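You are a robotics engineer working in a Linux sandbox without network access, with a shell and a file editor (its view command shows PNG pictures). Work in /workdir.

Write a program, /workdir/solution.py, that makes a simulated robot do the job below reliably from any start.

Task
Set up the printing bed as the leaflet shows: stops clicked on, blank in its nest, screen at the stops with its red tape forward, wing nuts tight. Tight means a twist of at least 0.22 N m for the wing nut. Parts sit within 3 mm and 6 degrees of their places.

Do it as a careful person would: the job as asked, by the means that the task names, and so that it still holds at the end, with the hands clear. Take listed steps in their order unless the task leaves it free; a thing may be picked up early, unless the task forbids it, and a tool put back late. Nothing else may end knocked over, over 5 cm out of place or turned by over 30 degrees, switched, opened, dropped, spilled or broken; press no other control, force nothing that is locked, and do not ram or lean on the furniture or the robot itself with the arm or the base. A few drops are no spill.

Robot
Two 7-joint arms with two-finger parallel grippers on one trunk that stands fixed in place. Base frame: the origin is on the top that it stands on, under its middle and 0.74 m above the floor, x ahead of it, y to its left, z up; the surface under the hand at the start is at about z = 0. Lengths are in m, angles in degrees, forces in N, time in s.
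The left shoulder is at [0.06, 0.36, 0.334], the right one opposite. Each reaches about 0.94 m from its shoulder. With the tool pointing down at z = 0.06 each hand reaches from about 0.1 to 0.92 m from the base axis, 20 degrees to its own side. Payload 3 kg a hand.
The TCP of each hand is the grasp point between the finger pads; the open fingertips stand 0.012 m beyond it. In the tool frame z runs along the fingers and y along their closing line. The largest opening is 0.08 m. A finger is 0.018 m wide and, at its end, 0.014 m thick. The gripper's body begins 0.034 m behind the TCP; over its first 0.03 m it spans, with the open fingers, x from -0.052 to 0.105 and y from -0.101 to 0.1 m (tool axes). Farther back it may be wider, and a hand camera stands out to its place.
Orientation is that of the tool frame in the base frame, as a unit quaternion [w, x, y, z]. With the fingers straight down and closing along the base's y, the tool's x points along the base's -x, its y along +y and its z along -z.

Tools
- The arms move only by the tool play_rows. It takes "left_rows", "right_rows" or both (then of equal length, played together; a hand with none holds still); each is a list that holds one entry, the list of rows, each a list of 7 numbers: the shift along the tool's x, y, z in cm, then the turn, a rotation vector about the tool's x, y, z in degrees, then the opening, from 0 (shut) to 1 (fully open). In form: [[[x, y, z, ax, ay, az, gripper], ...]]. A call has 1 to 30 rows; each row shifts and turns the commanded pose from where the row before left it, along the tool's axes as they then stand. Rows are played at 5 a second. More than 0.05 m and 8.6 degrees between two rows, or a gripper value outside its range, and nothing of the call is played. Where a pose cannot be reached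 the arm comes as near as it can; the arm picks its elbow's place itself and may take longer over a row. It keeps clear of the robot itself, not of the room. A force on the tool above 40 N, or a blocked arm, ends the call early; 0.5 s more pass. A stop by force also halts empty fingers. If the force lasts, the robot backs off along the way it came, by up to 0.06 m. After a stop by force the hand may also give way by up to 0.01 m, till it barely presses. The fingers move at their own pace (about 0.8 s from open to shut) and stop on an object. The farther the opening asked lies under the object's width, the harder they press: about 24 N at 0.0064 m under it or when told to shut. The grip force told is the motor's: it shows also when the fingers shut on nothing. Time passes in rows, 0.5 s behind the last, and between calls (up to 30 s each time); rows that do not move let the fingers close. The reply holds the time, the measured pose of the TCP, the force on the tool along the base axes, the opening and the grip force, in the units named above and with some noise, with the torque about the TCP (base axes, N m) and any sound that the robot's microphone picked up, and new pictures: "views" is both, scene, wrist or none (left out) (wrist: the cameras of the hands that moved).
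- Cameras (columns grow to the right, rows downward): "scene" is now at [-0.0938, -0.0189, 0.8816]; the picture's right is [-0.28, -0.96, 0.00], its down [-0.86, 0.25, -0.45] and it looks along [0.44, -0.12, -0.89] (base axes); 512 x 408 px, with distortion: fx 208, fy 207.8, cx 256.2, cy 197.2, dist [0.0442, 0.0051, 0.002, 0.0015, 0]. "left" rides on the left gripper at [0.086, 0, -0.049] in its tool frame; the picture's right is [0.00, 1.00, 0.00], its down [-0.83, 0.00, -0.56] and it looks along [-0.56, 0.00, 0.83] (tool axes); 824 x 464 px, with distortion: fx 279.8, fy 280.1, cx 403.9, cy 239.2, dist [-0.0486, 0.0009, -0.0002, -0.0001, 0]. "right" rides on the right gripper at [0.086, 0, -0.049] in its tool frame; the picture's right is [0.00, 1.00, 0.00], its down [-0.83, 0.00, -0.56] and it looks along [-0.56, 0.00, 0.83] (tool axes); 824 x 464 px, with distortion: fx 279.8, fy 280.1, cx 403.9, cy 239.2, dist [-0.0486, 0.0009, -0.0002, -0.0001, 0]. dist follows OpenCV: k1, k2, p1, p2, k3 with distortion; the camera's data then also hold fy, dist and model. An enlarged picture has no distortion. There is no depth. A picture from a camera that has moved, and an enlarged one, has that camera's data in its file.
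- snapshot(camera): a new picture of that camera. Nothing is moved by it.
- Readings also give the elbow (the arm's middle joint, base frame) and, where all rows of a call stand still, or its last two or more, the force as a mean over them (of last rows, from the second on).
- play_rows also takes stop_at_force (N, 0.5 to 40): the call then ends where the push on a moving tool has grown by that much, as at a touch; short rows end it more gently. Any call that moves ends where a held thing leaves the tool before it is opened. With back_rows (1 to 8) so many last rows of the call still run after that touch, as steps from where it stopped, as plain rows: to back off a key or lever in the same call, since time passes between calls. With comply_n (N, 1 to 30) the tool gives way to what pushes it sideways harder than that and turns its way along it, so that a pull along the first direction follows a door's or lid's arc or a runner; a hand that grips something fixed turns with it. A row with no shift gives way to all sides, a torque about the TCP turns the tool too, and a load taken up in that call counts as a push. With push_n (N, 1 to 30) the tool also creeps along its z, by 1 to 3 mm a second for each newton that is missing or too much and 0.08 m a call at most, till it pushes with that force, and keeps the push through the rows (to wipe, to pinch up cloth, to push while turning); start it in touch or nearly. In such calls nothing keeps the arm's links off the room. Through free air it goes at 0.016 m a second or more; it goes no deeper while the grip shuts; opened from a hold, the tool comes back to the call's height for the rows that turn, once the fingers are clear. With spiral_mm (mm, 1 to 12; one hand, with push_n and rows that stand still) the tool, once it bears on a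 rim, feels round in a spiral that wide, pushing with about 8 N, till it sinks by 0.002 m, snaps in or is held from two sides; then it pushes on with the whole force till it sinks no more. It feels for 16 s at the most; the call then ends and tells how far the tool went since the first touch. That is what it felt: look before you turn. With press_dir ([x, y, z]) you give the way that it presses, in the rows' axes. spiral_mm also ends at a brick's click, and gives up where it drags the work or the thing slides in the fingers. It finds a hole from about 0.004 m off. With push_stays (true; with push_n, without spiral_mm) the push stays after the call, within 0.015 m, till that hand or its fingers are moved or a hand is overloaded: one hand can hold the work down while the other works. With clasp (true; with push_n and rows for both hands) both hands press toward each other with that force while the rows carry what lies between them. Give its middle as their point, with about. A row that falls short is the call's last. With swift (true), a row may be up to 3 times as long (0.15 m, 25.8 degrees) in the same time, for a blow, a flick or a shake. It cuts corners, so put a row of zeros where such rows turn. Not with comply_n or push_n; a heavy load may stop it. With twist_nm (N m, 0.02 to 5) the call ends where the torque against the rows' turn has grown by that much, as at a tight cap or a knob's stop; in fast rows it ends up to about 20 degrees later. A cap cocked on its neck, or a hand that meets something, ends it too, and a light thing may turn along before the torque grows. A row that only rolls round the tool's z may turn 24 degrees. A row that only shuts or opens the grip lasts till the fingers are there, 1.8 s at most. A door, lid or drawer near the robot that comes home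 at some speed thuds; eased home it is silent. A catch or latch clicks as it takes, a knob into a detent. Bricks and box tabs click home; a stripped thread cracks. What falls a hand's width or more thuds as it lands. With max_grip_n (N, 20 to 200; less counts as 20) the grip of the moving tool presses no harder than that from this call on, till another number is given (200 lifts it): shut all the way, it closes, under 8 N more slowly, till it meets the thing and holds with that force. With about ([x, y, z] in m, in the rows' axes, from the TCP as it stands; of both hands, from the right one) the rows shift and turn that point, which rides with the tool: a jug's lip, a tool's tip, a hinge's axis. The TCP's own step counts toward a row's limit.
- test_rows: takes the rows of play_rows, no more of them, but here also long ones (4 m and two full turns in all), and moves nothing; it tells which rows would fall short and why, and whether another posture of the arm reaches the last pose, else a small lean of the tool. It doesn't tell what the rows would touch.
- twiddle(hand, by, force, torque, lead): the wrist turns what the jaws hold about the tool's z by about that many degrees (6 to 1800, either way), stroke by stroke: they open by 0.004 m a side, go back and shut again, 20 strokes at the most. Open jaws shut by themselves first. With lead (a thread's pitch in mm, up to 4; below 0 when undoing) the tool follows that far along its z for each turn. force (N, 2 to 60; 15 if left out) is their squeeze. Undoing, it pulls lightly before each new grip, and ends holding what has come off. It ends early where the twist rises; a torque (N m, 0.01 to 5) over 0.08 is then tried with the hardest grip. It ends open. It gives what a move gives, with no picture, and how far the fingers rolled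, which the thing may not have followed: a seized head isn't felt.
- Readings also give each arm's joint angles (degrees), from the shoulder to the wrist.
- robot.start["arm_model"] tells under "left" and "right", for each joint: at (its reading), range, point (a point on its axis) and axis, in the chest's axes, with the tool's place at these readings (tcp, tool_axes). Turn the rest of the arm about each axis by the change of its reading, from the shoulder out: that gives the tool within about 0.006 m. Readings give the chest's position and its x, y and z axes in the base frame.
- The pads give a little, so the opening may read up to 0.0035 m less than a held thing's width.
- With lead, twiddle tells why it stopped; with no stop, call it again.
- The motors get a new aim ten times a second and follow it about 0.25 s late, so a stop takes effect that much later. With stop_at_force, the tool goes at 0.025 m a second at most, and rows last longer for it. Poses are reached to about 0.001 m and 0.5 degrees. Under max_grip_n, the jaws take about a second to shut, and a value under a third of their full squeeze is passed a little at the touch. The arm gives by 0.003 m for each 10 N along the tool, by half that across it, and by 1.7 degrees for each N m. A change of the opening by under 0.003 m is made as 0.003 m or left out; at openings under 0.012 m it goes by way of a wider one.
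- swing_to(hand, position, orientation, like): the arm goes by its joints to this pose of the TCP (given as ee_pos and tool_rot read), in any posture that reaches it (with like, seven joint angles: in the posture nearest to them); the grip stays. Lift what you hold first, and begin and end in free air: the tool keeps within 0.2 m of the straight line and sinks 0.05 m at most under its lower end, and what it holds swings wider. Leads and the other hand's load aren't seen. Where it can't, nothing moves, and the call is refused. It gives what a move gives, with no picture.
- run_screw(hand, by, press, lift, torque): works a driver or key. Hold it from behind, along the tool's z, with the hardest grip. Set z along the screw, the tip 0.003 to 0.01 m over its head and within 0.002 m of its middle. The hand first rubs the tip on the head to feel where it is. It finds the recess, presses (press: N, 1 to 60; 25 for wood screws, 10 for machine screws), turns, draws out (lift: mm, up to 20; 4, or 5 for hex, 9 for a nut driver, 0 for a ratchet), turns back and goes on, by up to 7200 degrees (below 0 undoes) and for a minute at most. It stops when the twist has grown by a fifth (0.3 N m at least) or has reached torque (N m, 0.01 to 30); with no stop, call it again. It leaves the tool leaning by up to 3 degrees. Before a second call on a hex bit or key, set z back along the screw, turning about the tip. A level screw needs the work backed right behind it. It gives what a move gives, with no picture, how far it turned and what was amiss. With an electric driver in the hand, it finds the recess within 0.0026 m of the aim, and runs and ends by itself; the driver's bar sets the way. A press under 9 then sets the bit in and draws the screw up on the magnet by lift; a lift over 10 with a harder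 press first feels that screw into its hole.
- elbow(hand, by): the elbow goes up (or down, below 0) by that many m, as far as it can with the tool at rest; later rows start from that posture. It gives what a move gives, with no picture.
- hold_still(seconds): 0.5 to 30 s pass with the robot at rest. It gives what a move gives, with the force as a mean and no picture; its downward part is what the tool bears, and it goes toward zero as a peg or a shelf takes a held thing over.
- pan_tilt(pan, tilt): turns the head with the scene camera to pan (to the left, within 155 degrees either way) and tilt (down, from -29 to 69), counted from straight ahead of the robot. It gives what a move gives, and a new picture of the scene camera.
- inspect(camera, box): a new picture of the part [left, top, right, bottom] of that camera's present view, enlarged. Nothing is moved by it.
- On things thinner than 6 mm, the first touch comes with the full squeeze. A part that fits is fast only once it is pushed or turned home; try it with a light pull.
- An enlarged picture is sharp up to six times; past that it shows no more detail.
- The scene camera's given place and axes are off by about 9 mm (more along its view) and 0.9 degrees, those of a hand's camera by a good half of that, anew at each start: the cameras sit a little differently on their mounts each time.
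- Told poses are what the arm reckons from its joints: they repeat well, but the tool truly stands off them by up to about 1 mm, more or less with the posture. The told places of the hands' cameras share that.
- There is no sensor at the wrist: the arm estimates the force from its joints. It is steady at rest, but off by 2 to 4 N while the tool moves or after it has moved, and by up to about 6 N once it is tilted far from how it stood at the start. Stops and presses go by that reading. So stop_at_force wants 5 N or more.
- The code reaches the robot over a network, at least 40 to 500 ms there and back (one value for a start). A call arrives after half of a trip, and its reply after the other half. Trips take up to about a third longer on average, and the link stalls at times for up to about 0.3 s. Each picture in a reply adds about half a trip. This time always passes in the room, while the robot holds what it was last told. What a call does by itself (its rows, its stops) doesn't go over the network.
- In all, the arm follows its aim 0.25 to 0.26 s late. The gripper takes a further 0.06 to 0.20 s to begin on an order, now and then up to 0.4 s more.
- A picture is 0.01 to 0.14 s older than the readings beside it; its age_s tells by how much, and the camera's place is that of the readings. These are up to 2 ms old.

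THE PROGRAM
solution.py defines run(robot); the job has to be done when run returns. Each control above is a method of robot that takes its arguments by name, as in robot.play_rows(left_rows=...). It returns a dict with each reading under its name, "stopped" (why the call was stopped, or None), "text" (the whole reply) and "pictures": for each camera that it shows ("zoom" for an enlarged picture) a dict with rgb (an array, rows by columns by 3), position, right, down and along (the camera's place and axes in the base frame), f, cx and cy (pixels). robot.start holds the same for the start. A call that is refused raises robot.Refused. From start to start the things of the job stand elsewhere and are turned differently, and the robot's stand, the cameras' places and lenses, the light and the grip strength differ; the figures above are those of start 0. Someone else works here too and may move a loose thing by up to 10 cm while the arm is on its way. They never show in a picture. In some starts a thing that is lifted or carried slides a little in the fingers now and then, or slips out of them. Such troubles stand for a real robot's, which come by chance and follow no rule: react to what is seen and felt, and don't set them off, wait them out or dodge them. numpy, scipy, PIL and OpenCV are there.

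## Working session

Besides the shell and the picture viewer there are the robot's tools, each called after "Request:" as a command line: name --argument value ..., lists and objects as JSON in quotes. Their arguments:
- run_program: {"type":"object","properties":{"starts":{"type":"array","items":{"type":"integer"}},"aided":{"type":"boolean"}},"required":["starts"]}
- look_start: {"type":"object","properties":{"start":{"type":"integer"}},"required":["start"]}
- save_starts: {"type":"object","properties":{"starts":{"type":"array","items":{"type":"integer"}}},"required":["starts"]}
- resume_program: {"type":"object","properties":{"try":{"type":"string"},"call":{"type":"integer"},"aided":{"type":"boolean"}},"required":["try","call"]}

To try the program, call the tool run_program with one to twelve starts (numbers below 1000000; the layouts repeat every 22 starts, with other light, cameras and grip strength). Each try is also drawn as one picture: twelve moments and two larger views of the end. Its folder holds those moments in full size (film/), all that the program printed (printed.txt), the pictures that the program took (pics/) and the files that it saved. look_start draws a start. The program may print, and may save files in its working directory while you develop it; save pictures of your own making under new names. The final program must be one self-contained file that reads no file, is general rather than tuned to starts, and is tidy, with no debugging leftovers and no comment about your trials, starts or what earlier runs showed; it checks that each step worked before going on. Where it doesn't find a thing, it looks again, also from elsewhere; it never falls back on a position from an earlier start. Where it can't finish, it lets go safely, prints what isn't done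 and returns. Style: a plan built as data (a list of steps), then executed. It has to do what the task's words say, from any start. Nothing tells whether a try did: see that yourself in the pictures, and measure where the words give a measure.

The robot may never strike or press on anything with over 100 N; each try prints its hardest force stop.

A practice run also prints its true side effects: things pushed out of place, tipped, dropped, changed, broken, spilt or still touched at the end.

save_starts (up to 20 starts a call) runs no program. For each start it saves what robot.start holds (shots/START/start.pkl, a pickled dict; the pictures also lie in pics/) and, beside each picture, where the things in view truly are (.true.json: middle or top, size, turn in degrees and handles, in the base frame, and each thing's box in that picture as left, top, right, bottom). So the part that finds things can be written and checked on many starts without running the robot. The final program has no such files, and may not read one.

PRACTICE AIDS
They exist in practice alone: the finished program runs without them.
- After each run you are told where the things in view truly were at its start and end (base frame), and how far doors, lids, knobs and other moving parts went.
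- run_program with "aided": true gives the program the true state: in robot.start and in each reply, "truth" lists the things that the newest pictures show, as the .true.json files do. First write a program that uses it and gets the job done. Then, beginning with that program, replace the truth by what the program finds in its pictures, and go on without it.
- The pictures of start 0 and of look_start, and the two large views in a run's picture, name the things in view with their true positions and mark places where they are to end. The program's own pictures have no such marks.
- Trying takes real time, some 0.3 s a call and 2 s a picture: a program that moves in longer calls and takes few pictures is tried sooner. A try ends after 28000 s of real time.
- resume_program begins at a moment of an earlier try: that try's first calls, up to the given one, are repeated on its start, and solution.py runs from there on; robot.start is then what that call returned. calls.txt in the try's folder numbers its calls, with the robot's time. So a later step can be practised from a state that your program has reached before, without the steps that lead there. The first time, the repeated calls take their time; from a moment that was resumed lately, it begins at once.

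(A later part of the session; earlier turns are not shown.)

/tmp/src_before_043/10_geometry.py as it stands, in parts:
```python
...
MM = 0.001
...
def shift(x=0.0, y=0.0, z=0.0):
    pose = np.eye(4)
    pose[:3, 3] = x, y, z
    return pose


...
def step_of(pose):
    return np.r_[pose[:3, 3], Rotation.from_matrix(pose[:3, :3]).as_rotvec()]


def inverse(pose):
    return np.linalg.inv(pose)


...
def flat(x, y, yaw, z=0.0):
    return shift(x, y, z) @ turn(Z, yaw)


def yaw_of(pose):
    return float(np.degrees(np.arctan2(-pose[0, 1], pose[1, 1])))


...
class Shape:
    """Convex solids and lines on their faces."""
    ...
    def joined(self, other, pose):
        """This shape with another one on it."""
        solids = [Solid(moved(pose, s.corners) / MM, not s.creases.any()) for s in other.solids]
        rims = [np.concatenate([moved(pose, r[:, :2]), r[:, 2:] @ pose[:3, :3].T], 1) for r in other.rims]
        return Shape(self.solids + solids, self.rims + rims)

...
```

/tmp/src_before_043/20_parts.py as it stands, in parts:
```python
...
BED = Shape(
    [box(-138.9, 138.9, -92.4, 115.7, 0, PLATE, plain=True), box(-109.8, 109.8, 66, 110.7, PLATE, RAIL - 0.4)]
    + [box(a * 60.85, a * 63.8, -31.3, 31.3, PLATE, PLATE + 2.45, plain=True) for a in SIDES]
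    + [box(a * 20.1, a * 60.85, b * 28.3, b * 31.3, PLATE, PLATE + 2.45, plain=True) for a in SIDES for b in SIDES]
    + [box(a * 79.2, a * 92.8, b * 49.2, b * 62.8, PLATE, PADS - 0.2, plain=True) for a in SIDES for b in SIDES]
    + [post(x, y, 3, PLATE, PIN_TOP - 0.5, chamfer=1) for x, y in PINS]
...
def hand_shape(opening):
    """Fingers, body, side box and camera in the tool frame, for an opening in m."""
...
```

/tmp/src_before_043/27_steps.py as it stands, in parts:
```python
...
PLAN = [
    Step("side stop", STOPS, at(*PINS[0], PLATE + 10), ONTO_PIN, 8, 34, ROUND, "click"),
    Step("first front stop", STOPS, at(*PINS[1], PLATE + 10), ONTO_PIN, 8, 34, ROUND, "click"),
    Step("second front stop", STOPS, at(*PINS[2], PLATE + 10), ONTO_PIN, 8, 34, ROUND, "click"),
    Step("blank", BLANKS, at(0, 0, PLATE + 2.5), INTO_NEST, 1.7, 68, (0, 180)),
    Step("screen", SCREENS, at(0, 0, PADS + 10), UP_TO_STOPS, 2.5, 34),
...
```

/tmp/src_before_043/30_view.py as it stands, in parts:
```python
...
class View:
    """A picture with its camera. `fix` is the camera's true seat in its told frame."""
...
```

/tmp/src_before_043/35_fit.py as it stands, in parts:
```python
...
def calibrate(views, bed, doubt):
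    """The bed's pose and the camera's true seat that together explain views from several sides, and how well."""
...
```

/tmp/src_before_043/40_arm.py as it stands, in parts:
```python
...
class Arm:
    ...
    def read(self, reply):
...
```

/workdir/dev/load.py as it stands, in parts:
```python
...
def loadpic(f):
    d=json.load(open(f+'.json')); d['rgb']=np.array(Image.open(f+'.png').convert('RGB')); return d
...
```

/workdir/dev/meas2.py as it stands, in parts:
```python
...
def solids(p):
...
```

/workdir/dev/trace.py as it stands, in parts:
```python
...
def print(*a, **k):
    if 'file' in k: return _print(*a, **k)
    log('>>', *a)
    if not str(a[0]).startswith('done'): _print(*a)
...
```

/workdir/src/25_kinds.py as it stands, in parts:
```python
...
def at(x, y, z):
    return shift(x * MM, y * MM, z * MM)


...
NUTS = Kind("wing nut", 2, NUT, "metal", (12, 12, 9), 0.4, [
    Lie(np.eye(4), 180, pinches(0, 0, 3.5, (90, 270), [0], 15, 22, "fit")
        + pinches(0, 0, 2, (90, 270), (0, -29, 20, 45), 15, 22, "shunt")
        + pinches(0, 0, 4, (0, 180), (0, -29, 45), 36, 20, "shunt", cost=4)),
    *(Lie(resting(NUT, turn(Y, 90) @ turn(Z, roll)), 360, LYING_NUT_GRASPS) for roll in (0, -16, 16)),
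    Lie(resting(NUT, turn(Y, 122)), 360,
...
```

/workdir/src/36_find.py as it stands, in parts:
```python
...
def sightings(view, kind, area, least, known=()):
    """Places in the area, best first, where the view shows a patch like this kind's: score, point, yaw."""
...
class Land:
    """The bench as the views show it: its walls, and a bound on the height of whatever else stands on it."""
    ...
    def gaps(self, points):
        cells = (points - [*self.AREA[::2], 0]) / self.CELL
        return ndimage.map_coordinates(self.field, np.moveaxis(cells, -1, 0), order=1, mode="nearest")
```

```bash
cd /workdir && cat > /tmp/o123.py <<'EOF'
exec(open('/workdir/dev/load.py').read())
import os
R='/workdir/runs/048_start123/pics/'
P=lambda n: loadpic(glob.glob(R+f'{int(n):03d}_*.png')[0][:-4])
MOUNT=shift(0.086,0,-0.049); MOUNT[:3,:3]=np.c_[[0,1,0],[-0.829,0,-0.559],[-0.559,0,0.829]]
def V(n,fix,w=0.08):
    v=View(P(n),fix); v.tool=v.told@inverse(MOUNT); v.blockers=[(Shape(hand_shape(w-2*MM).solids[:6]),v.tool)]; return v
bed0=flat(0.332,-0.007,-170)@at(0,-11.65,0)
if not os.path.exists('/tmp/fix123.pkl'):
    F={}
    for name,ns in (('left',(7,12,16,20,24)),('right',(29,33,37,41,44))):
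        b,F[name],q=calibrate([V(n,np.eye(4)) for n in ns],bed0,3*MM); print(name,q,step_of(F[name]),b[:3,3],yaw_of(b))
    pickle.dump(F,open('/tmp/fix123.pkl','wb'))
F=pickle.load(open('/tmp/fix123.pkl','rb'))
EOF
cat > /tmp/t2.py <<'EOF'
exec(open('/tmp/o123.py').read())
ov=[V(49,F['left']),V(62,F['left']),V(67,F['right'])]
land=Land(ov,[(BED,bed0)])
for z in (0.002,0.01,0.03):
    print(z,[round(float(land.gaps(np.array([[x,0.153,z]]))[0])*1000) for x in np.arange(0.48,0.58,0.01)])
bed=flat(0.333,-0.009,-171)@at(0,-11.65,0)
built=BED
for s in PLAN[:8]: built=built.joined(s.kind.shape,s.seat)
area=(0.0,0.72,bed[1,3]-0.66,bed[1,3]+0.62)
for n,h in ((662,'right'),(672,'left'),(679,'right'),(688,'left'),(699,'right'),(719,'right'),(752,'right'),(762,'left'),(813,'right')):
    v=V(n,F[h])
    for least,known in ((0.5,[(built,bed)]),(0.07,[])):
        if least==0.5: least=0.07
        print(n,len(known),[(round(float(s),2),*(p[:2]*1000).round().astype(int).tolist()) for s,p,y in sightings(v,NUTS,area,least,known)])
EOF
python3 /tmp/t2.py
```

```text
left 0.7381140679401265 [-0.     0.003 -0.015 -0.001 -0.005 -0.015] [ 0.329  0.004 -0.   ] -169.54309937597023
right 0.7075436602884497 [-0.008 -0.    -0.002 -0.006  0.01  -0.002] [0.33  0.005 0.   ] -168.98622845285857
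0.002 [46, 37, 28, 20, 11, 3, -7, -7, -7, -7]
0.01 [46, 37, 28, 20, 11, 3, -7, -7, -7, -7]
0.03 [50, 41, 33, 26, 20, 11, 3, -7, -7, -7]
662 1 [(0.55, 214, 223), (0.53, 586, -163), (0.5, 316, 121), (0.49, 294, 167), (0.45, 580, -135), (0.44, 576, -101), (0.41, 618, -171), (0.39, 668, 271)]
662 0 [(0.67, 252, -67), (0.58, 386, -45), (0.55, 214, 223), (0.53, 586, -163), (0.49, 394, -87), (0.49, 294, 167), (0.48, 210, -127), (0.47, 314, 73)]
672 1 [(0.61, 598, -331), (0.6, 474, -199), (0.57, 0, -605), (0.53, 572, -251), (0.52, 38, 23), (0.5, 640, -185), (0.44, 42, -9), (0.41, 584, -165)]
672 0 [(0.69, 282, -79), (0.69, 410, -51), (0.68, 286, -115), (0.64, 420, -87), (0.61, 598, -331), (0.6, 474, -199), (0.57, 0, -605), (0.53, 572, -251)]
679 1 [(0.62, 0, 103), (0.59, 586, -445), (0.59, 642, -481), (0.54, 0, 73), (0.45, 618, -479), (0.44, 596, -467), (0.43, 580, -163), (0.43, 24, 27)]
679 0 [(0.73, 284, -75), (0.7, 416, -51), (0.62, 0, 103), (0.61, 278, -43), (0.59, 586, -445), (0.59, 642, -481), (0.58, 412, -15), (0.54, 0, 73)]
688 1 [(0.56, 576, 359), (0.5, 488, 83), (0.47, 600, -49), (0.45, 686, 337), (0.44, 530, 235), (0.39, 696, 257), (0.37, 78, 427), (0.37, 98, -423)]
688 0 [(0.72, 278, -105), (0.71, 422, -121), (0.71, 286, -143), (0.65, 408, -81), (0.56, 576, 359), (0.51, 476, 83), (0.47, 600, -49), (0.45, 686, 337)]
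699 1 [(0.69, 486, 109), (0.65, 364, 231), (0.64, 402, 247), (0.44, 532, 233), (0.43, 586, -167), (0.38, 578, -79), (0.36, 582, -103), (0.31, 576, -55)]
699 0 [(0.65, 364, 231), (0.64, 402, 247), (0.62, 488, 109), (0.44, 532, 233), (0.43, 586, -167), (0.42, 454, 81), (0.38, 578, -79), (0.36, 582, -103)]
719 1 [(0.59, 634, 433), (0.55, 0, 587), (0.54, 42, -17), (0.53, 586, -163), (0.52, 640, -493), (0.48, 616, -485), (0.48, 712, -191), (0.47, 666, -453)]
719 0 [(0.7, 282, -75), (0.69, 288, -111), (0.66, 418, -89), (0.62, 410, -47), (0.59, 634, 433), (0.55, 0, 587), (0.54, 42, -17), (0.53, 586, -163)]
752 1 [(0.61, 52, 495), (0.55, 182, 363), (0.54, 92, 111), (0.47, 46, -11), (0.43, 586, 249), (0.42, 530, 237), (0.34, 0, -53), (0.34, 544, 131)]
752 0 [(0.74, 406, -77), (0.72, 280, -143), (0.72, 272, -103), (0.69, 416, -117), (0.61, 52, 495), (0.55, 182, 363), (0.54, 92, 111), (0.47, 46, -11)]
762 1 [(0.56, 576, 359), (0.51, 488, 83), (0.47, 600, -49), (0.45, 686, 337), (0.44, 530, 235), (0.39, 696, 257), (0.37, 98, -425), (0.37, 78, 427)]
762 0 [(0.74, 286, -143), (0.71, 420, -119), (0.71, 410, -81), (0.65, 280, -105), (0.56, 576, 359), (0.5, 476, 83), (0.47, 600, -49), (0.45, 686, 337)]
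813 1 [(0.57, 586, -163), (0.47, 476, 267), (0.47, 418, 351), (0.46, 400, 137), (0.44, 294, 135), (0.4, 574, -55), (0.39, 582, -139), (0.39, 718, 395)]
813 0 [(0.65, 368, -89), (0.57, 372, -135), (0.57, 586, -163), (0.55, 186, -33), (0.47, 476, 267), (0.47, 418, 351), (0.45, 192, -73), (0.44, 294, 135)]
```

```bash
cd /workdir && wc -l src/*.py solution.py && cmp solution.py final_048.py && cat src/60_crew.py
```

```text
   179 src/10_geometry.py
    54 src/20_parts.py
   191 src/25_kinds.py
    38 src/27_steps.py
   122 src/30_view.py
    54 src/35_fit.py
   216 src/36_find.py
   259 src/40_arm.py
   136 src/50_plan.py
   261 src/60_crew.py
   298 src/70_hands.py
   283 src/80_job.py
    15 src/90_main.py
  2106 solution.py
  4212 total


# ---------------------------------------------------------------- moving about and keeping track

def hover(pose, height=0.14):
    """Above a pose, and a little back along the fingers if these lean."""
    back = Z - 0.5 * pose[:3, 2]
    return shift(*back / back[2] * height) @ pose


def approach(pose, gap=0.04):
    """The way to a pose from free air."""
    return [hover(raised(pose, gap), 0.1), raised(pose, gap), pose]


def around(point, radius):
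    return point[0] - radius, point[0] + radius, point[1] - radius, point[1] + radius


class Bench:
    """The two arms and what is known of the bench."""

    def __init__(self, robot):
        self.arms = [Arm(robot, "left"), Arm(robot, "right")]
        self.skilled = []
        self.bed, self.built, self.land = None, BED, None
        self.loose, self.mounted, self.fixed = [], [], []
        self.overviews, self.met, self.shunned, self.hunches = [], [], [], []

    def other(self, arm):
        return self.arms[arm is self.arms[0]]

    def parts(self, but=()):
        bed = [] if self.bed is None else [(self.built, self.bed)]
        return bed + [(thing.kind.shape, thing.pose) for thing in self.loose if thing not in but]

    def bodies(self, but=()):
        return self.parts(but) + self.fixed

    def room(self, but=()):
        return Room(self.bodies(but), self.land)

    def rate(self, arm, paths, openings, but=()):
        """The cost of each path, which begins in free air, and the posture to begin it in."""
        room, paths = self.room(but), np.array(paths)
        cost = np.array([max(hand_cost(room, pose, opening) for pose in path[min(1, len(path) - 1):])
                         for path, opening in zip(paths, np.broadcast_to(openings, len(paths)))])
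        joints, live = np.zeros((len(paths), 7)), np.isfinite(cost)
        if live.any():
            strain, joints[live] = postures(arm, self.other(arm), room, paths[live])
            cost[live] += strain
        failures = np.array([sum(hand is arm and np.all(np.less(apart(pose, path[-1]), (0.02, 12)))
                                 for hand, pose in self.shunned) for path in paths])
        return cost + np.where(failures > 2, np.inf, 4 * failures), joints

    def best_path(self, paths, opening, but=(), arms=None):
        """The cost, the first posture, the path and the arm of the best way to follow one of the paths."""
        rated = [(*entry, arm) for arm in arms or self.skilled
                 for entry in zip(*self.rate(arm, paths, opening, but), paths)]
        return min(rated, key=operator.itemgetter(0))

    def rise(self, arm):
        """Straight up out of the work, then on into free air."""
        missing = 0.17 - arm.aim[2, 3]
        if missing > 0.02:
            first = raised(arm.aim, min(0.04, missing / 2))
            arm.play(arm.line(arm.aim, first, 0.02) + arm.line(first, hover(first, 0.17 - first[2, 3])))

    def go(self, arm, pose, joints, load=()):
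        """Out of the work, and through free air to a pose."""
        self.rise(arm)
        stops = route(arm, self.other(arm), self.room(), joints, load)
        for start, end in zip(stops, stops[1:]):
            arm.glide(start, end, pose if end is stops[-1] else None)

    def park(self, arm):
        if apart(arm.aim, arm.home)[0] > 0.01:
            self.go(arm, arm.home, arm.home_joints)

    def travel(self, arm, pose, joints, load=()):
        self.park(self.other(arm))
        self.go(arm, pose, joints, load)

    def come_over(self, arm, path, joints, load=()):
        """To the beginning of a path, making sure that the rest of it is in reach."""
        self.shunned.append((arm, path[-1]))
        self.travel(arm, path[0], joints, load)
        if not arm.reaches(path[1:]):
            raise Trouble(f"the {arm.name} hand would fall short")
        self.shunned.pop()

    def visit(self, arms, poses):
        """Takes whichever arm suits best to the pose that suits it best; returns that arm or None."""
        cost, joints, (pose,), arm = self.best_path([[pose] for pose in poses], 0.08, arms=arms)
        try:
            if np.isfinite(cost):
                self.travel(arm, pose, joints)
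                arm.rest()
                return arm
        except Trouble:
            pass
        return None

    # ---- the bed

    def spot_bed(self, view, area):
        for _, point, yaw in sightings(view, BEDS, area, 0.3)[:3]:
            guess = flat(point[0], point[1], yaw) @ at(0, -12, 0)
            fit = Fit([view], self.built, guess, reaches=(16, 12, 8, 5, 3, 2))
            if fit.quality > BEDS.sure:
                self.bed = fit.pose
                return True
        return False

    def find_bed(self):
        area = (0.05, 0.75, -1.0, 1.0)
        for arm in self.arms:
            self.park(arm)
        if any(self.spot_bed(arm.look(), area) for arm in self.arms):
            return
        for y in (0, 0.45, -0.45):
            arm = self.visit(self.arms, [tool_at((0.36, y, 0.45), 0, 20)])
            if arm and self.spot_bed(arm.look(), area):
                return
        raise Trouble("the bed is not to be seen")

    def learn_camera(self, arm):
        """Looks at the bed from several sides, to learn how the camera truly sits on this hand."""
        views, mounts, middle = [], [], moved(self.bed, [0, 0.012, 0.03])
        for yaw, pitch, distance in ((0, 34, 0.27), (-70, -8, 0.24), (0, -8, 0.22), (70, -8, 0.24), (170, 20, 0.22)):
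            if self.visit([arm], [arm.facing(middle, distance, yaw + swerve, pitch) for swerve in (0, -25, 25)]):
                views.append(arm.look())
                mounts.append(step_of(inverse(arm.pose @ arm.mount) @ views[-1].told))
        if len(views) >= 2:
            bed, fix, quality = calibrate(views, self.bed, 1.5 * MM if self.skilled else 20 * MM)
            if quality > 0.45:
                arm.mount, arm.fix = arm.mount @ nudge(np.mean(mounts, 0)), fix
                self.bed = flat(*bed[:2, 3], yaw_of(bed))
                self.skilled.append(arm)

    def refit_bed(self, views, others=()):
        """The bed's pose as these views show it, for it is loose; as last seen, if the other bodies hide it."""
        others, spread = [*others, *self.bodies()[1:]], np.array([0.01, 0.01, 0.001, 0.004, 0.004, 0.1])
        fits = [Fit(views, self.built, self.bed, spread, reaches, others=others)
                for reaches in ((4, 2.5, 1.2, 0.7), (10, 6, 4, 2.5, 1.2, 0.7))]
        fit = max(fits, key=QUALITY)
        if min(fit.bared, fits[0].bared) < 0.07:
            return self.bed
        if fit.quality < 0.3:
            return None
        self.bed = flat(*fit.pose[:2, 3], yaw_of(fit.pose))
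        return fit.pose

    # ---- the loose parts

    def supports(self, view, kind, point, yaw):
        """Frames on the known surfaces that would bear a thing which shows at the point."""
        room, eye, frames = Room(self.bodies()), view.pose[:3, 3], []
        feet = np.array([[a * kind.patch[0], b * kind.patch[1], 0] for a in (0, -1, 1) for b in (0, -1, 1)]) * MM
        for level in (0, BLOCK, PLATE, PLATE + 5, PADS + 1, RAIL + 0.5, RAIL + 10.7):
            x, y, _ = eye + (point - eye) * (eye[2] - (level + kind.patch[2]) * MM) / (eye[2] - point[2])
            frame = flat(x, y, yaw, level * MM)
            under, over = room.gaps(moved(frame, [feet - 1 * MM * Z, feet + 2 * MM * Z]))
            if ((under < 0.6 * MM) & (over > 0)).any() or kind is BLANKS and level == BLOCK:
                frames.append(frame)
                if kind is BLANKS and level == PLATE:
                    frames.append(raised(frame, 3.3 * MM))  # across the nest's walls
        return [frame for frame in frames if to_pillars(frame[:3, 3]) > -5 * MM]

    def close_look(self, arm, thing):
        size = np.hypot(*thing.kind.patch[:2]) * MM + 12 * MM
        return arm.look_at(np.vstack([moved(thing.base, circle(0, 0, 0, size, 8)), thing.corners]))

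    def spares(self, kind):
        return [thing for thing in self.loose if thing.kind is kind]

    def places(self, kind):
        """Where the known parts of this kind are, loose or on the bed."""
        return ([thing.pose for thing in self.spares(kind)]
                + [self.bed @ seat for other, seat in self.mounted if other is kind])

    def is_known(self, kind, frame):
        return any(np.linalg.norm((pose - frame)[:2, 3]) < 15 * MM for pose in self.places(kind))

    def is_phantom(self, thing):
        """Whether it would lie within the bed or, being white, be a piece of the leaflet."""
        if thing.kind is BLANKS and self.land and self.land.gaps(thing.base[None, :3, 3] + 0.04 * Z)[0] < 0:
            return True
        return thing.is_within(self.built, self.bed)

    def scan(self, arm, kinds, area, least):
        """Adds the parts of these kinds that the arm's camera shows in the area, and drops what is a piece of one."""
        view = arm.look()
        for kind in kinds:
            for _, point, yaw in sightings(view, kind, area, least, self.parts()[least < 0.4:])[:6]:
                frames = self.supports(view, kind, point, yaw)
                if len(self.places(kind)) == kind.number or not frames or self.is_known(kind, frames[0]):
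                    continue
                close = self.close_look(arm, Thing(kind, kind.lies[0], frames[0]))
                thing = recognise(close, kind, frames, self.bodies())
                if self.is_phantom(thing) or self.is_known(kind, thing.frame):
                    continue
                if thing.quality > (kind.sure if least > 0.1 else SURE):
                    self.loose = [other for other in self.loose if not other.is_within(kind.shape, thing.pose)]
                    self.loose.append(thing)
                    self.met.append((kind.shape, thing.pose))
                elif thing.quality > 0.2:
                    self.hunches.append(thing)
        return view

    def lookouts(self, wide):
        """Poses that overlook the bench round the bed."""
        middle = self.bed[1, 3]
        stands = [(0.35, middle + side, 0.38, 0) for side in (0.28, 0, -0.3)]
        if wide:
            stands += [(0.3, middle + side, 0.3, yaw)
                       for side, yaw in ((0.2, 180), (-0.25, 180), (-0.5, 0), (0.42, 0))]
        return [[tool_at(stand[:3], stand[3] + swerve, 22) for swerve in (0, -20, 20)] for stand in stands]

    def search_area(self):
        return 0.0, 0.72, self.bed[1, 3] - 0.66, self.bed[1, 3] + 0.62

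    def survey(self):
        for _ in range(3):
            if not self.skilled:
                self.find_bed()
                for arm in sorted(self.arms, key=lambda arm: abs(arm.home[1, 3] - self.bed[1, 3])):
                    self.learn_camera(arm)
        if not self.skilled:
            raise GiveUp("neither camera shows the bed well")
        self.met.append((BED, self.bed))
        for poses in self.lookouts(wide=False):
            arm = self.visit(self.skilled, poses)
            if arm:
                self.overviews.append(self.scan(arm, PARTS, self.search_area(), 0.5))
        self.land = Land(self.overviews, self.met)

    def searches(self, kind, near):
        """Poses to look from, the area to look over, and how choosy to be; hunches get a look from right above."""
        for least, wide in ((0.5, False), (0.2, True), (0.07, True)):
            for poses in sorted(self.lookouts(wide), key=lambda poses: abs(poses[0][1, 3] - near[1])):
                yield poses, self.search_area(), least
            points = []
            for hunch in sorted(self.hunches, key=QUALITY, reverse=True):
                if hunch.kind is kind and all(np.linalg.norm(hunch.pose[:3, 3] - point) > 0.03 for point in points):
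                    points.append(hunch.pose[:3, 3])
            for point in points[:3]:
                poses = [self.skilled[0].facing(point, 0.25, yaw, 30) for yaw in ROUND]
                yield poses, around(point, 0.04 + max(kind.patch) * MM), min(least, 0.2)
            self.hunches = []

    def seek(self, kind, near):
        """Looks for one more part of this kind, first round the given point."""
        known = len(self.spares(kind))
        for poses, area, least in self.searches(kind, near):
            arm = self.visit(self.skilled, poses)
            if arm:
                self.scan(arm, [kind], area, least)
            if len(self.spares(kind)) > known:
                break
        self.land, self.hunches = Land(self.overviews, self.met), []
```

```bash
cd /workdir && cat src/70_hands.py
```

```text
# ---------------------------------------------------------------- picking up and putting down

class Way(NamedTuple):
    cost: float
    arm: Arm
    thing: Thing
    grasp: Grasp
    joints: np.ndarray


class Load:
    """A part in a hand; `pose` is its pose in the tool's frame, and `meant` the one that the grasp was to give."""

    def __init__(self, arm, thing, grasp):
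        self.arm, self.kind, self.lie, self.grasp = arm, thing.kind, thing.lie, grasp
        self.pose, self.meant = inverse(arm.pose) @ thing.pose, inverse(grasp.tool) @ thing.lie.pose
        self.use, self.setbacks, self.shows = grasp.use, 0, True

    @property
    def corners(self):
        return moved(self.pose, self.kind.shape.corners)

    @property
    def tilt(self):
        """How far it has turned in the pads, about their closing line, in degrees."""
        return float(np.degrees(step_of(self.pose @ inverse(self.meant))[4]))

    def is_lost(self):
        return self.arm.width < 2 * MM


def way_in(step, bed, yaw, held):
    """The tool's poses that lead a held part into its seat."""
    return [bed @ at(*offset) @ step.seat @ turn(Z, yaw) @ inverse(held) for offset in step.way_in]


class Hands(Bench):
    """Takes the loose parts up, and sets them down where and as they can be taken better."""

    HIGH, LOW = 0.1, 0.035

    def __init__(self, robot):
        super().__init__(robot)
        self.load, self.detours, self.misses, self.headroom = None, 0, 0, self.HIGH

    def stoop(self, step):
        """Where no hand can come over a seat from high above, the hands are to come in low."""
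        if self.headroom == self.LOW:
            raise GiveUp(f"no hand reaches the place of the {step.name}")
        self.headroom = self.LOW
        raise Trouble("the place cannot be reached from high above")

    def seatings(self, arm, step, helds, but=()):
        """For each pose in the hand and each turn of the seat: the cost, the first posture and the path.

        The path begins where the part leaves the camera a view of the bed.
        """
        paths = []
        for held, yaw in itertools.product(helds, step.turns):
            poses = way_in(step, self.bed, yaw, held)
            aside = shift(*1.5 * (poses[0] @ held - poses[0])[:2, 3])
            above = hover(poses[0], self.headroom)
            paths.append([aside @ above, above, poses[0], raised(poses[-1], 1 * MM)])
        paths = np.array(paths)
        _, first, which = np.unique(paths.round(3).reshape(len(paths), -1) + 0.0, True, True, axis=0)
        cost, joints = self.rate(arm, paths[first], step.release * MM, but)
        shape = len(helds), len(step.turns)
        return cost[which].reshape(shape), joints[which].reshape(*shape, 7), paths.reshape(*shape, -1, 4, 4)

    def handicaps(self, step):
        """For each arm and grasp, what seating the part costs beyond the cheapest way."""
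        lie = step.kind.lies[0]
        grasps = [grasp for grasp in lie.grasps if grasp.use == "fit"]
        helds = [inverse(grasp.tool) @ lie.pose for grasp in grasps]
        costs = {(arm, id(grasp)): cost for arm in self.skilled
                 for grasp, cost in zip(grasps, self.seatings(arm, step, helds, self.spares(step.kind))[0].min(1))}
        least = min(costs.values())
        if not np.isfinite(least):
            self.stoop(step)
        return {key: cost - least for key, cost in costs.items()}

    def ways(self, pairs, handicaps, but=()):
        """The feasible ways to take a thing up by its grasp, with what it costs to bring it to its seat."""
        ways, onward = [], {"right": 2.0, "tip": 2.0, "shunt": 6.0 + 4 * self.detours}
        for arm in self.skilled if pairs else []:
            cost, joints = self.rate(arm, [approach(thing.frame @ grasp.tool) for thing, grasp in pairs],
                                     [grasp.gape for _, grasp in pairs], but)
            cost += [grasp.cost + (onward.get(grasp.use) or handicaps[arm, id(grasp)]) for _, grasp in pairs]
            ways += [Way(c, arm, *pair, j) for c, pair, j in zip(cost, pairs, joints) if np.isfinite(c)]
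        return ways

    def fetch(self, step):
        """Takes up a part for this step; first one that lies astray on the bed, where it is in the way."""
        if len(self.places(step.kind)) < step.kind.number:
            self.seek(step.kind, self.bed[:3, 3])
        spares = self.spares(step.kind)
        if not spares:
            raise GiveUp(f"no {step.kind.name} is to be seen")
        handicaps, astray = self.handicaps(step), [thing for thing in spares if thing.is_on_bed()]
        for things, grasps in itertools.product((astray, spares), (Thing.grasps, Thing.snatches)):
            ways = [way for thing in things
                    for way in self.ways([(thing, grasp) for grasp in grasps(thing)], handicaps, but=[thing])]
            if ways:
                return self.take(*min(ways, key=lambda way: way.cost)[1:])
        self.misses += 1
        if self.misses > 8:
            raise GiveUp(f"no hand can take the {step.kind.name} where it lies")
        return self.drag(spares[self.misses % len(spares)])

    def drag(self, thing):
        """Draws a part that no hand can take toward free room, with the shut fingertips pressed on it."""
        others, middle = self.bodies([thing]), thing.corners.mean(0)

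        def freedom(pull):
            gaps = [leeway(Thing(thing.kind, thing.lie, shift(*share * pull) @ thing.frame), others)
                    for share in (0.2, 0.5, 1)]
            return np.minimum(gaps[-1], 0.03).mean() + 3 * min(np.min(gaps), 0)

        pulls = sorted((moved(turn(Z, yaw), 0.04 * X) for yaw in ROUND), key=freedom, reverse=True)
        pull = shift(*pulls[self.misses // 2])
        top = moved(inverse(thing.frame), thing.corners)[:, 2].max()
        tools = [shift(*middle[:2], thing.frame[2, 3] + top) @ grasp.tool
                 for grasp in pinches(0, 0, 5, ROUND, (0, -25, 35), 0, 0, "shunt")]
        paths = [[*approach(tool), pull @ tool] for tool in tools]
        cost, joints, path, arm = self.best_path(paths, 0.0, [thing])
        if not np.isfinite(cost) or thing.kind is SCREENS:
            self.loose.remove(thing)
            raise Trouble(f"no hand reaches the {thing.kind.name} where it seems to lie")
        self.come_over(arm, path, joints)
        thing = self.locate(arm, thing, closely=False)
        arm.grip(0)
        arm.reach(path[1], 0.03)
        arm.creep(path[2], stop_at_force=12)
        arm.ease(raised(arm.aim, -10 * MM))
        arm.move(pull @ arm.aim, 2 * MM, push_n=7)
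        arm.aim = arm.pose
        self.loose.remove(thing)
        self.rise(arm)
        arm.grip(0.08)
        self.scan(arm, [thing.kind], around(middle, 0.16), 0.2)

    def locate(self, arm, thing, closely):
        """The thing as it lies now; if that is not as it was, the plan is off."""
        kind, others = thing.kind, self.bodies([thing])
        view = self.close_look(arm, thing)
        found = max((settle([view], thing, (*rough, 3, 2, 1.2, 0.7), others, give)
                     for rough in ((), (8, 5)) for give in (0, 0.5 * MM)), key=QUALITY)
        nearby = [at(x, y, 0) @ thing.base for x in (-4, 4) for y in (-4, 4)]
        for frames, enough in (([thing.base], SURE + 0.05 if closely else 1), (nearby, SURE + 0.05)):
            if found.quality < enough:
                rival = recognise(view, kind, frames, others)
                found = rival if rival.quality > found.quality + 0.05 else oriented(view, found, others)
        self.loose.remove(thing)
        if found.quality < SURE:
            self.rise(arm)
            before = list(self.loose)
            self.scan(arm, [kind], around(thing.frame[:3, 3], 0.16), 0.4)
            self.loose = [other if other in before else as_known(other, thing) for other in self.loose]
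            raise Trouble(f"the {kind.name} is not where it was")
        found = as_known(found, thing)
        self.loose.append(found)
        distance, angle = apart(thing.frame, found.frame)
        if found.lie.grasps is not thing.lie.grasps or distance > 8 * MM or angle > 12:
            raise Trouble(f"the {kind.name} lies otherwise than it seemed")
        return found

    def take(self, arm, thing, grasp, joints):
        self.come_over(arm, approach(thing.frame @ grasp.tool), joints)
        arm.grip(grasp.gape)
        thing = self.locate(arm, thing, closely=False)
        self.shunned.append((arm, thing.frame @ grasp.tool))
        arm.reach(raised(thing.frame @ grasp.tool, 0.04), 0.03)
        thing = self.locate(arm, thing, closely=True)
        goal = thing.frame @ grasp.tool
        arm.creep(raised(goal, 0.02))
        arm.creep(goal, stop_at_force=12)
        if apart(arm.pose, goal)[0] > 2.5 * MM:
            raise Trouble(f"the fingers met something on the way to the {thing.kind.name}")
        if grasp.dip:
            arm.skim(goal[2, 3] - grasp.dip)
        load = Load(arm, thing, grasp)
        if arm.grip(0)["stopped"]:
            arm.grip(0)
        least = min(8 * MM if grasp.use == "shunt" else np.inf, grasp.width - 4 * MM)
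        if not least < arm.width < grasp.width + 2.5 * MM:
            arm.grip(grasp.gape)
            raise Trouble(f"the fingers did not close on the {thing.kind.name} as they should")
        if thing.is_on_bed() and not arm.ease(raised(arm.aim, 0.026)):
            arm.let_go(grasp.gape)
            raise Trouble(f"the {thing.kind.name} is caught on the bed")
        self.shunned.pop()
        self.loose.remove(thing)
        self.load = load
        if thing.kind is BLANKS and abs(thing.base[2, 3] - BLOCK * MM) < 1 * MM:
            self.fixed.append((WOOD, thing.base))
        self.rise(arm)
        self.mind_load()

    def mind_load(self, view=None):
        """Sees how the part sits in the fingers; it may have slid in them or out of them."""
        load = self.load
        arm, shape = load.arm, load.kind.shape
        if load.is_lost():
            raise Trouble(f"the {load.kind.name} has slipped out of the fingers")
        view = view or arm.look_at(moved(arm.pose @ load.pose, shape.corners * 1.3))
        spread = np.array([0.003, 0.0003, 0.003, 0.02, 0.1, 0.1 if load.kind is NUTS else 0.02])

        def fitted(start, reaches):
            return Fit([view], shape, view.tool @ start, spread, reaches, view.tool, self.bodies())

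        fit = fitted(load.pose, (3, 2, 1.2, 0.6, 0.4))
        if fit.quality < load.kind.sure + 0.1 or apart(fit.pose, view.tool @ load.pose)[0] > 2 * MM:
            slides = [at(x, 0, z) @ turn(Y, tilt) for x in (-5, 0, 5) for z in (0, 6) for tilt in (-15, 0, 15)]
            hops = [load.pose @ hop for hop in load.kind.hops if abs((load.pose @ hop - load.pose)[1, 3]) < MM]
            starts = hops + [slide @ pose for slide in slides for pose in (hops if load.kind is NUTS else hops[:1])]
            start = max((fitted(start, (4, 2.5, 1.2)) for start in [*starts, load.meant]), key=QUALITY)
            fit = max(fit, fitted(inverse(view.tool) @ start.pose, (1.2, 0.6, 0.4)), key=QUALITY)
        load.shows = fit.quality > 0.3
        if load.shows:
            load.pose = inverse(view.tool) @ fit.pose
        doubtful = apart(load.pose, load.meant)[0] > 5 * MM and fit.quality < load.kind.sure + 0.1
        if load.use == "fit" and (doubtful or not load.shows or abs(load.tilt) > 12):
            load.use = "shunt"
            raise Trouble(f"the {load.kind.name} sits badly in the fingers")
        return fit.pose

    def free_spots(self, arm, radius):
        """Bare places on the bench within this arm's reach, some of them handy for it and some for the other."""
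        points = ground((0.1, 0.66, self.bed[1, 3] - 0.6, self.bed[1, 3] + 0.6), 0.01, 4 * MM)
        space = 0.01 * ndimage.distance_transform_edt(np.pad(self.room().gaps(points) > 3.5 * MM, 1))[1:-1, 1:-1]
        own, far = (np.linalg.norm((points - hand.chain.points[0])[..., :2], axis=2) for hand in (arm, self.other(arm)))
        merit = 3 * np.minimum(space - radius, 0.09) - 0.3 * np.linalg.norm(points - self.bed[:3, 3], axis=2)
        merit[(space < radius + 0.025) | (points[..., 0] < 0.2) | (np.minimum(own, far) < 0.24) | (own > 0.8)] = -np.inf
        spots = []
        for spread in [own, np.maximum(own, far)] * 4:
            if np.isfinite(merit.max()):
                best = np.unravel_index((merit - np.abs(spread - 0.42)).argmax(), merit.shape)
                spots.append(points[best] * [1, 1, 0])
                merit[np.linalg.norm(points - spots[-1], axis=2) < 0.07] = -np.inf
        return spots

    def landing(self, spot, yaw):
        """The tool's pose that sets the load down on the spot, and the thing that then rests there."""
        load = self.load
        lie = {"right": load.kind.lies[0], "tip": STOP_ON_SIDE}.get(load.use, load.lie)
        tool = tool_at((0, 0, 0), yaw, np.clip(load.grasp.pitch - load.tilt, -30, 45)) @ turn(X, load.grasp.roll)
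        lowest = min(moved(tool, load.corners)[:, 2].min(), moved(tool, hand_skin(0.0)[0])[:, 2].min() - 0.8 * MM)
        middle = moved(tool, load.corners.mean(0))
        tool = shift(*spot[:2] - middle[:2], 0.2 * MM - lowest) @ tool
        spins = ROUND if load.use == "tip" else [0]
        frame = max((tool @ load.pose @ turn(Z, spin) @ inverse(lie.pose) for spin in spins), key=lambda f: f[2, 2])
        return tool, Thing(load.kind, lie, flat(*frame[:2, 3], yaw_of(frame)))

    def put_down(self, step):
        """Sets the load down, upright if it was taken for that, where it can best be taken again."""
        load = self.load
        arm, gape = load.arm, load.grasp.gape
        radius = np.hypot(*load.kind.patch[:2]) * MM
        choices = [(spot, yaw) for spot in self.free_spots(arm, radius) for yaw in ROUND]
        if not choices:
            raise Trouble("there is no room on the bench")
        tools, things = zip(*(self.landing(*choice) for choice in choices))
        cost, joints = self.rate(arm, [approach(tool) for tool in tools], gape)
        best = (np.argsort(cost.reshape(-1, len(ROUND)))[:, :4] + np.arange(0, len(cost), len(ROUND))[:, None]).ravel()
        pairs = [(things[k], grasp) for k in best for grasp in things[k].grasps()
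                 if grasp.use != "shunt" and np.isfinite(cost[k])]
        ways = self.ways(pairs, self.handicaps(step))
        onward = [min([20] + [way.cost for way in ways if way.thing is things[k]]) for k in best]
        chosen = best[np.argmin(cost[best] + onward)]
        if not np.isfinite(cost[chosen]):
            raise Trouble("no bare place is in reach")
        self.come_over(arm, approach(tools[chosen]), joints[chosen], load.corners)
        arm.rest()
        if load.setbacks < 6:
            self.check_bare(arm, choices[chosen][0], radius + 0.02)
        overhang = np.clip(1.5 * radius, 0.035, 0.1)  # how far it may hang down if it does not show in the fingers
        arm.reach(raised(tools[chosen], 0.035 if load.shows else overhang), 0.03)
        self.mind_load()
        tool, thing = self.landing(*choices[chosen])
        arm.creep(raised(tool, 0.008 if load.shows else overhang))
        arm.ease(raised(arm.aim, tool[2, 3] - arm.pose[2, 3]))
        arm.let_go(gape)
        self.load, self.detours = None, self.detours + 1
        self.loose.append(thing)
        self.rise(arm)

    def check_bare(self, arm, spot, radius):
        view, corners = arm.look(), self.load.corners / MM
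        held = Shape([box(*np.c_[corners.min(0) - 8, corners.max(0) + 8].ravel()), box(*[-30, 30] * 3)])
        points = ground(around(spot, radius), CELL, 0)
        tone, shown = from_above(view, points, self.bodies())
        shown &= ~view.blocked(points.reshape(-1, 3), [(held, view.tool)]).reshape(shown.shape)
        strange = ndimage.binary_opening(shown & (evidence("bench", tone) < 0.1), np.ones((4, 4), bool))
        if strange.any():
            self.fixed.append((PATCH, shift(*points[strange].mean(0))))
            raise Trouble("something lies on the chosen place")
```

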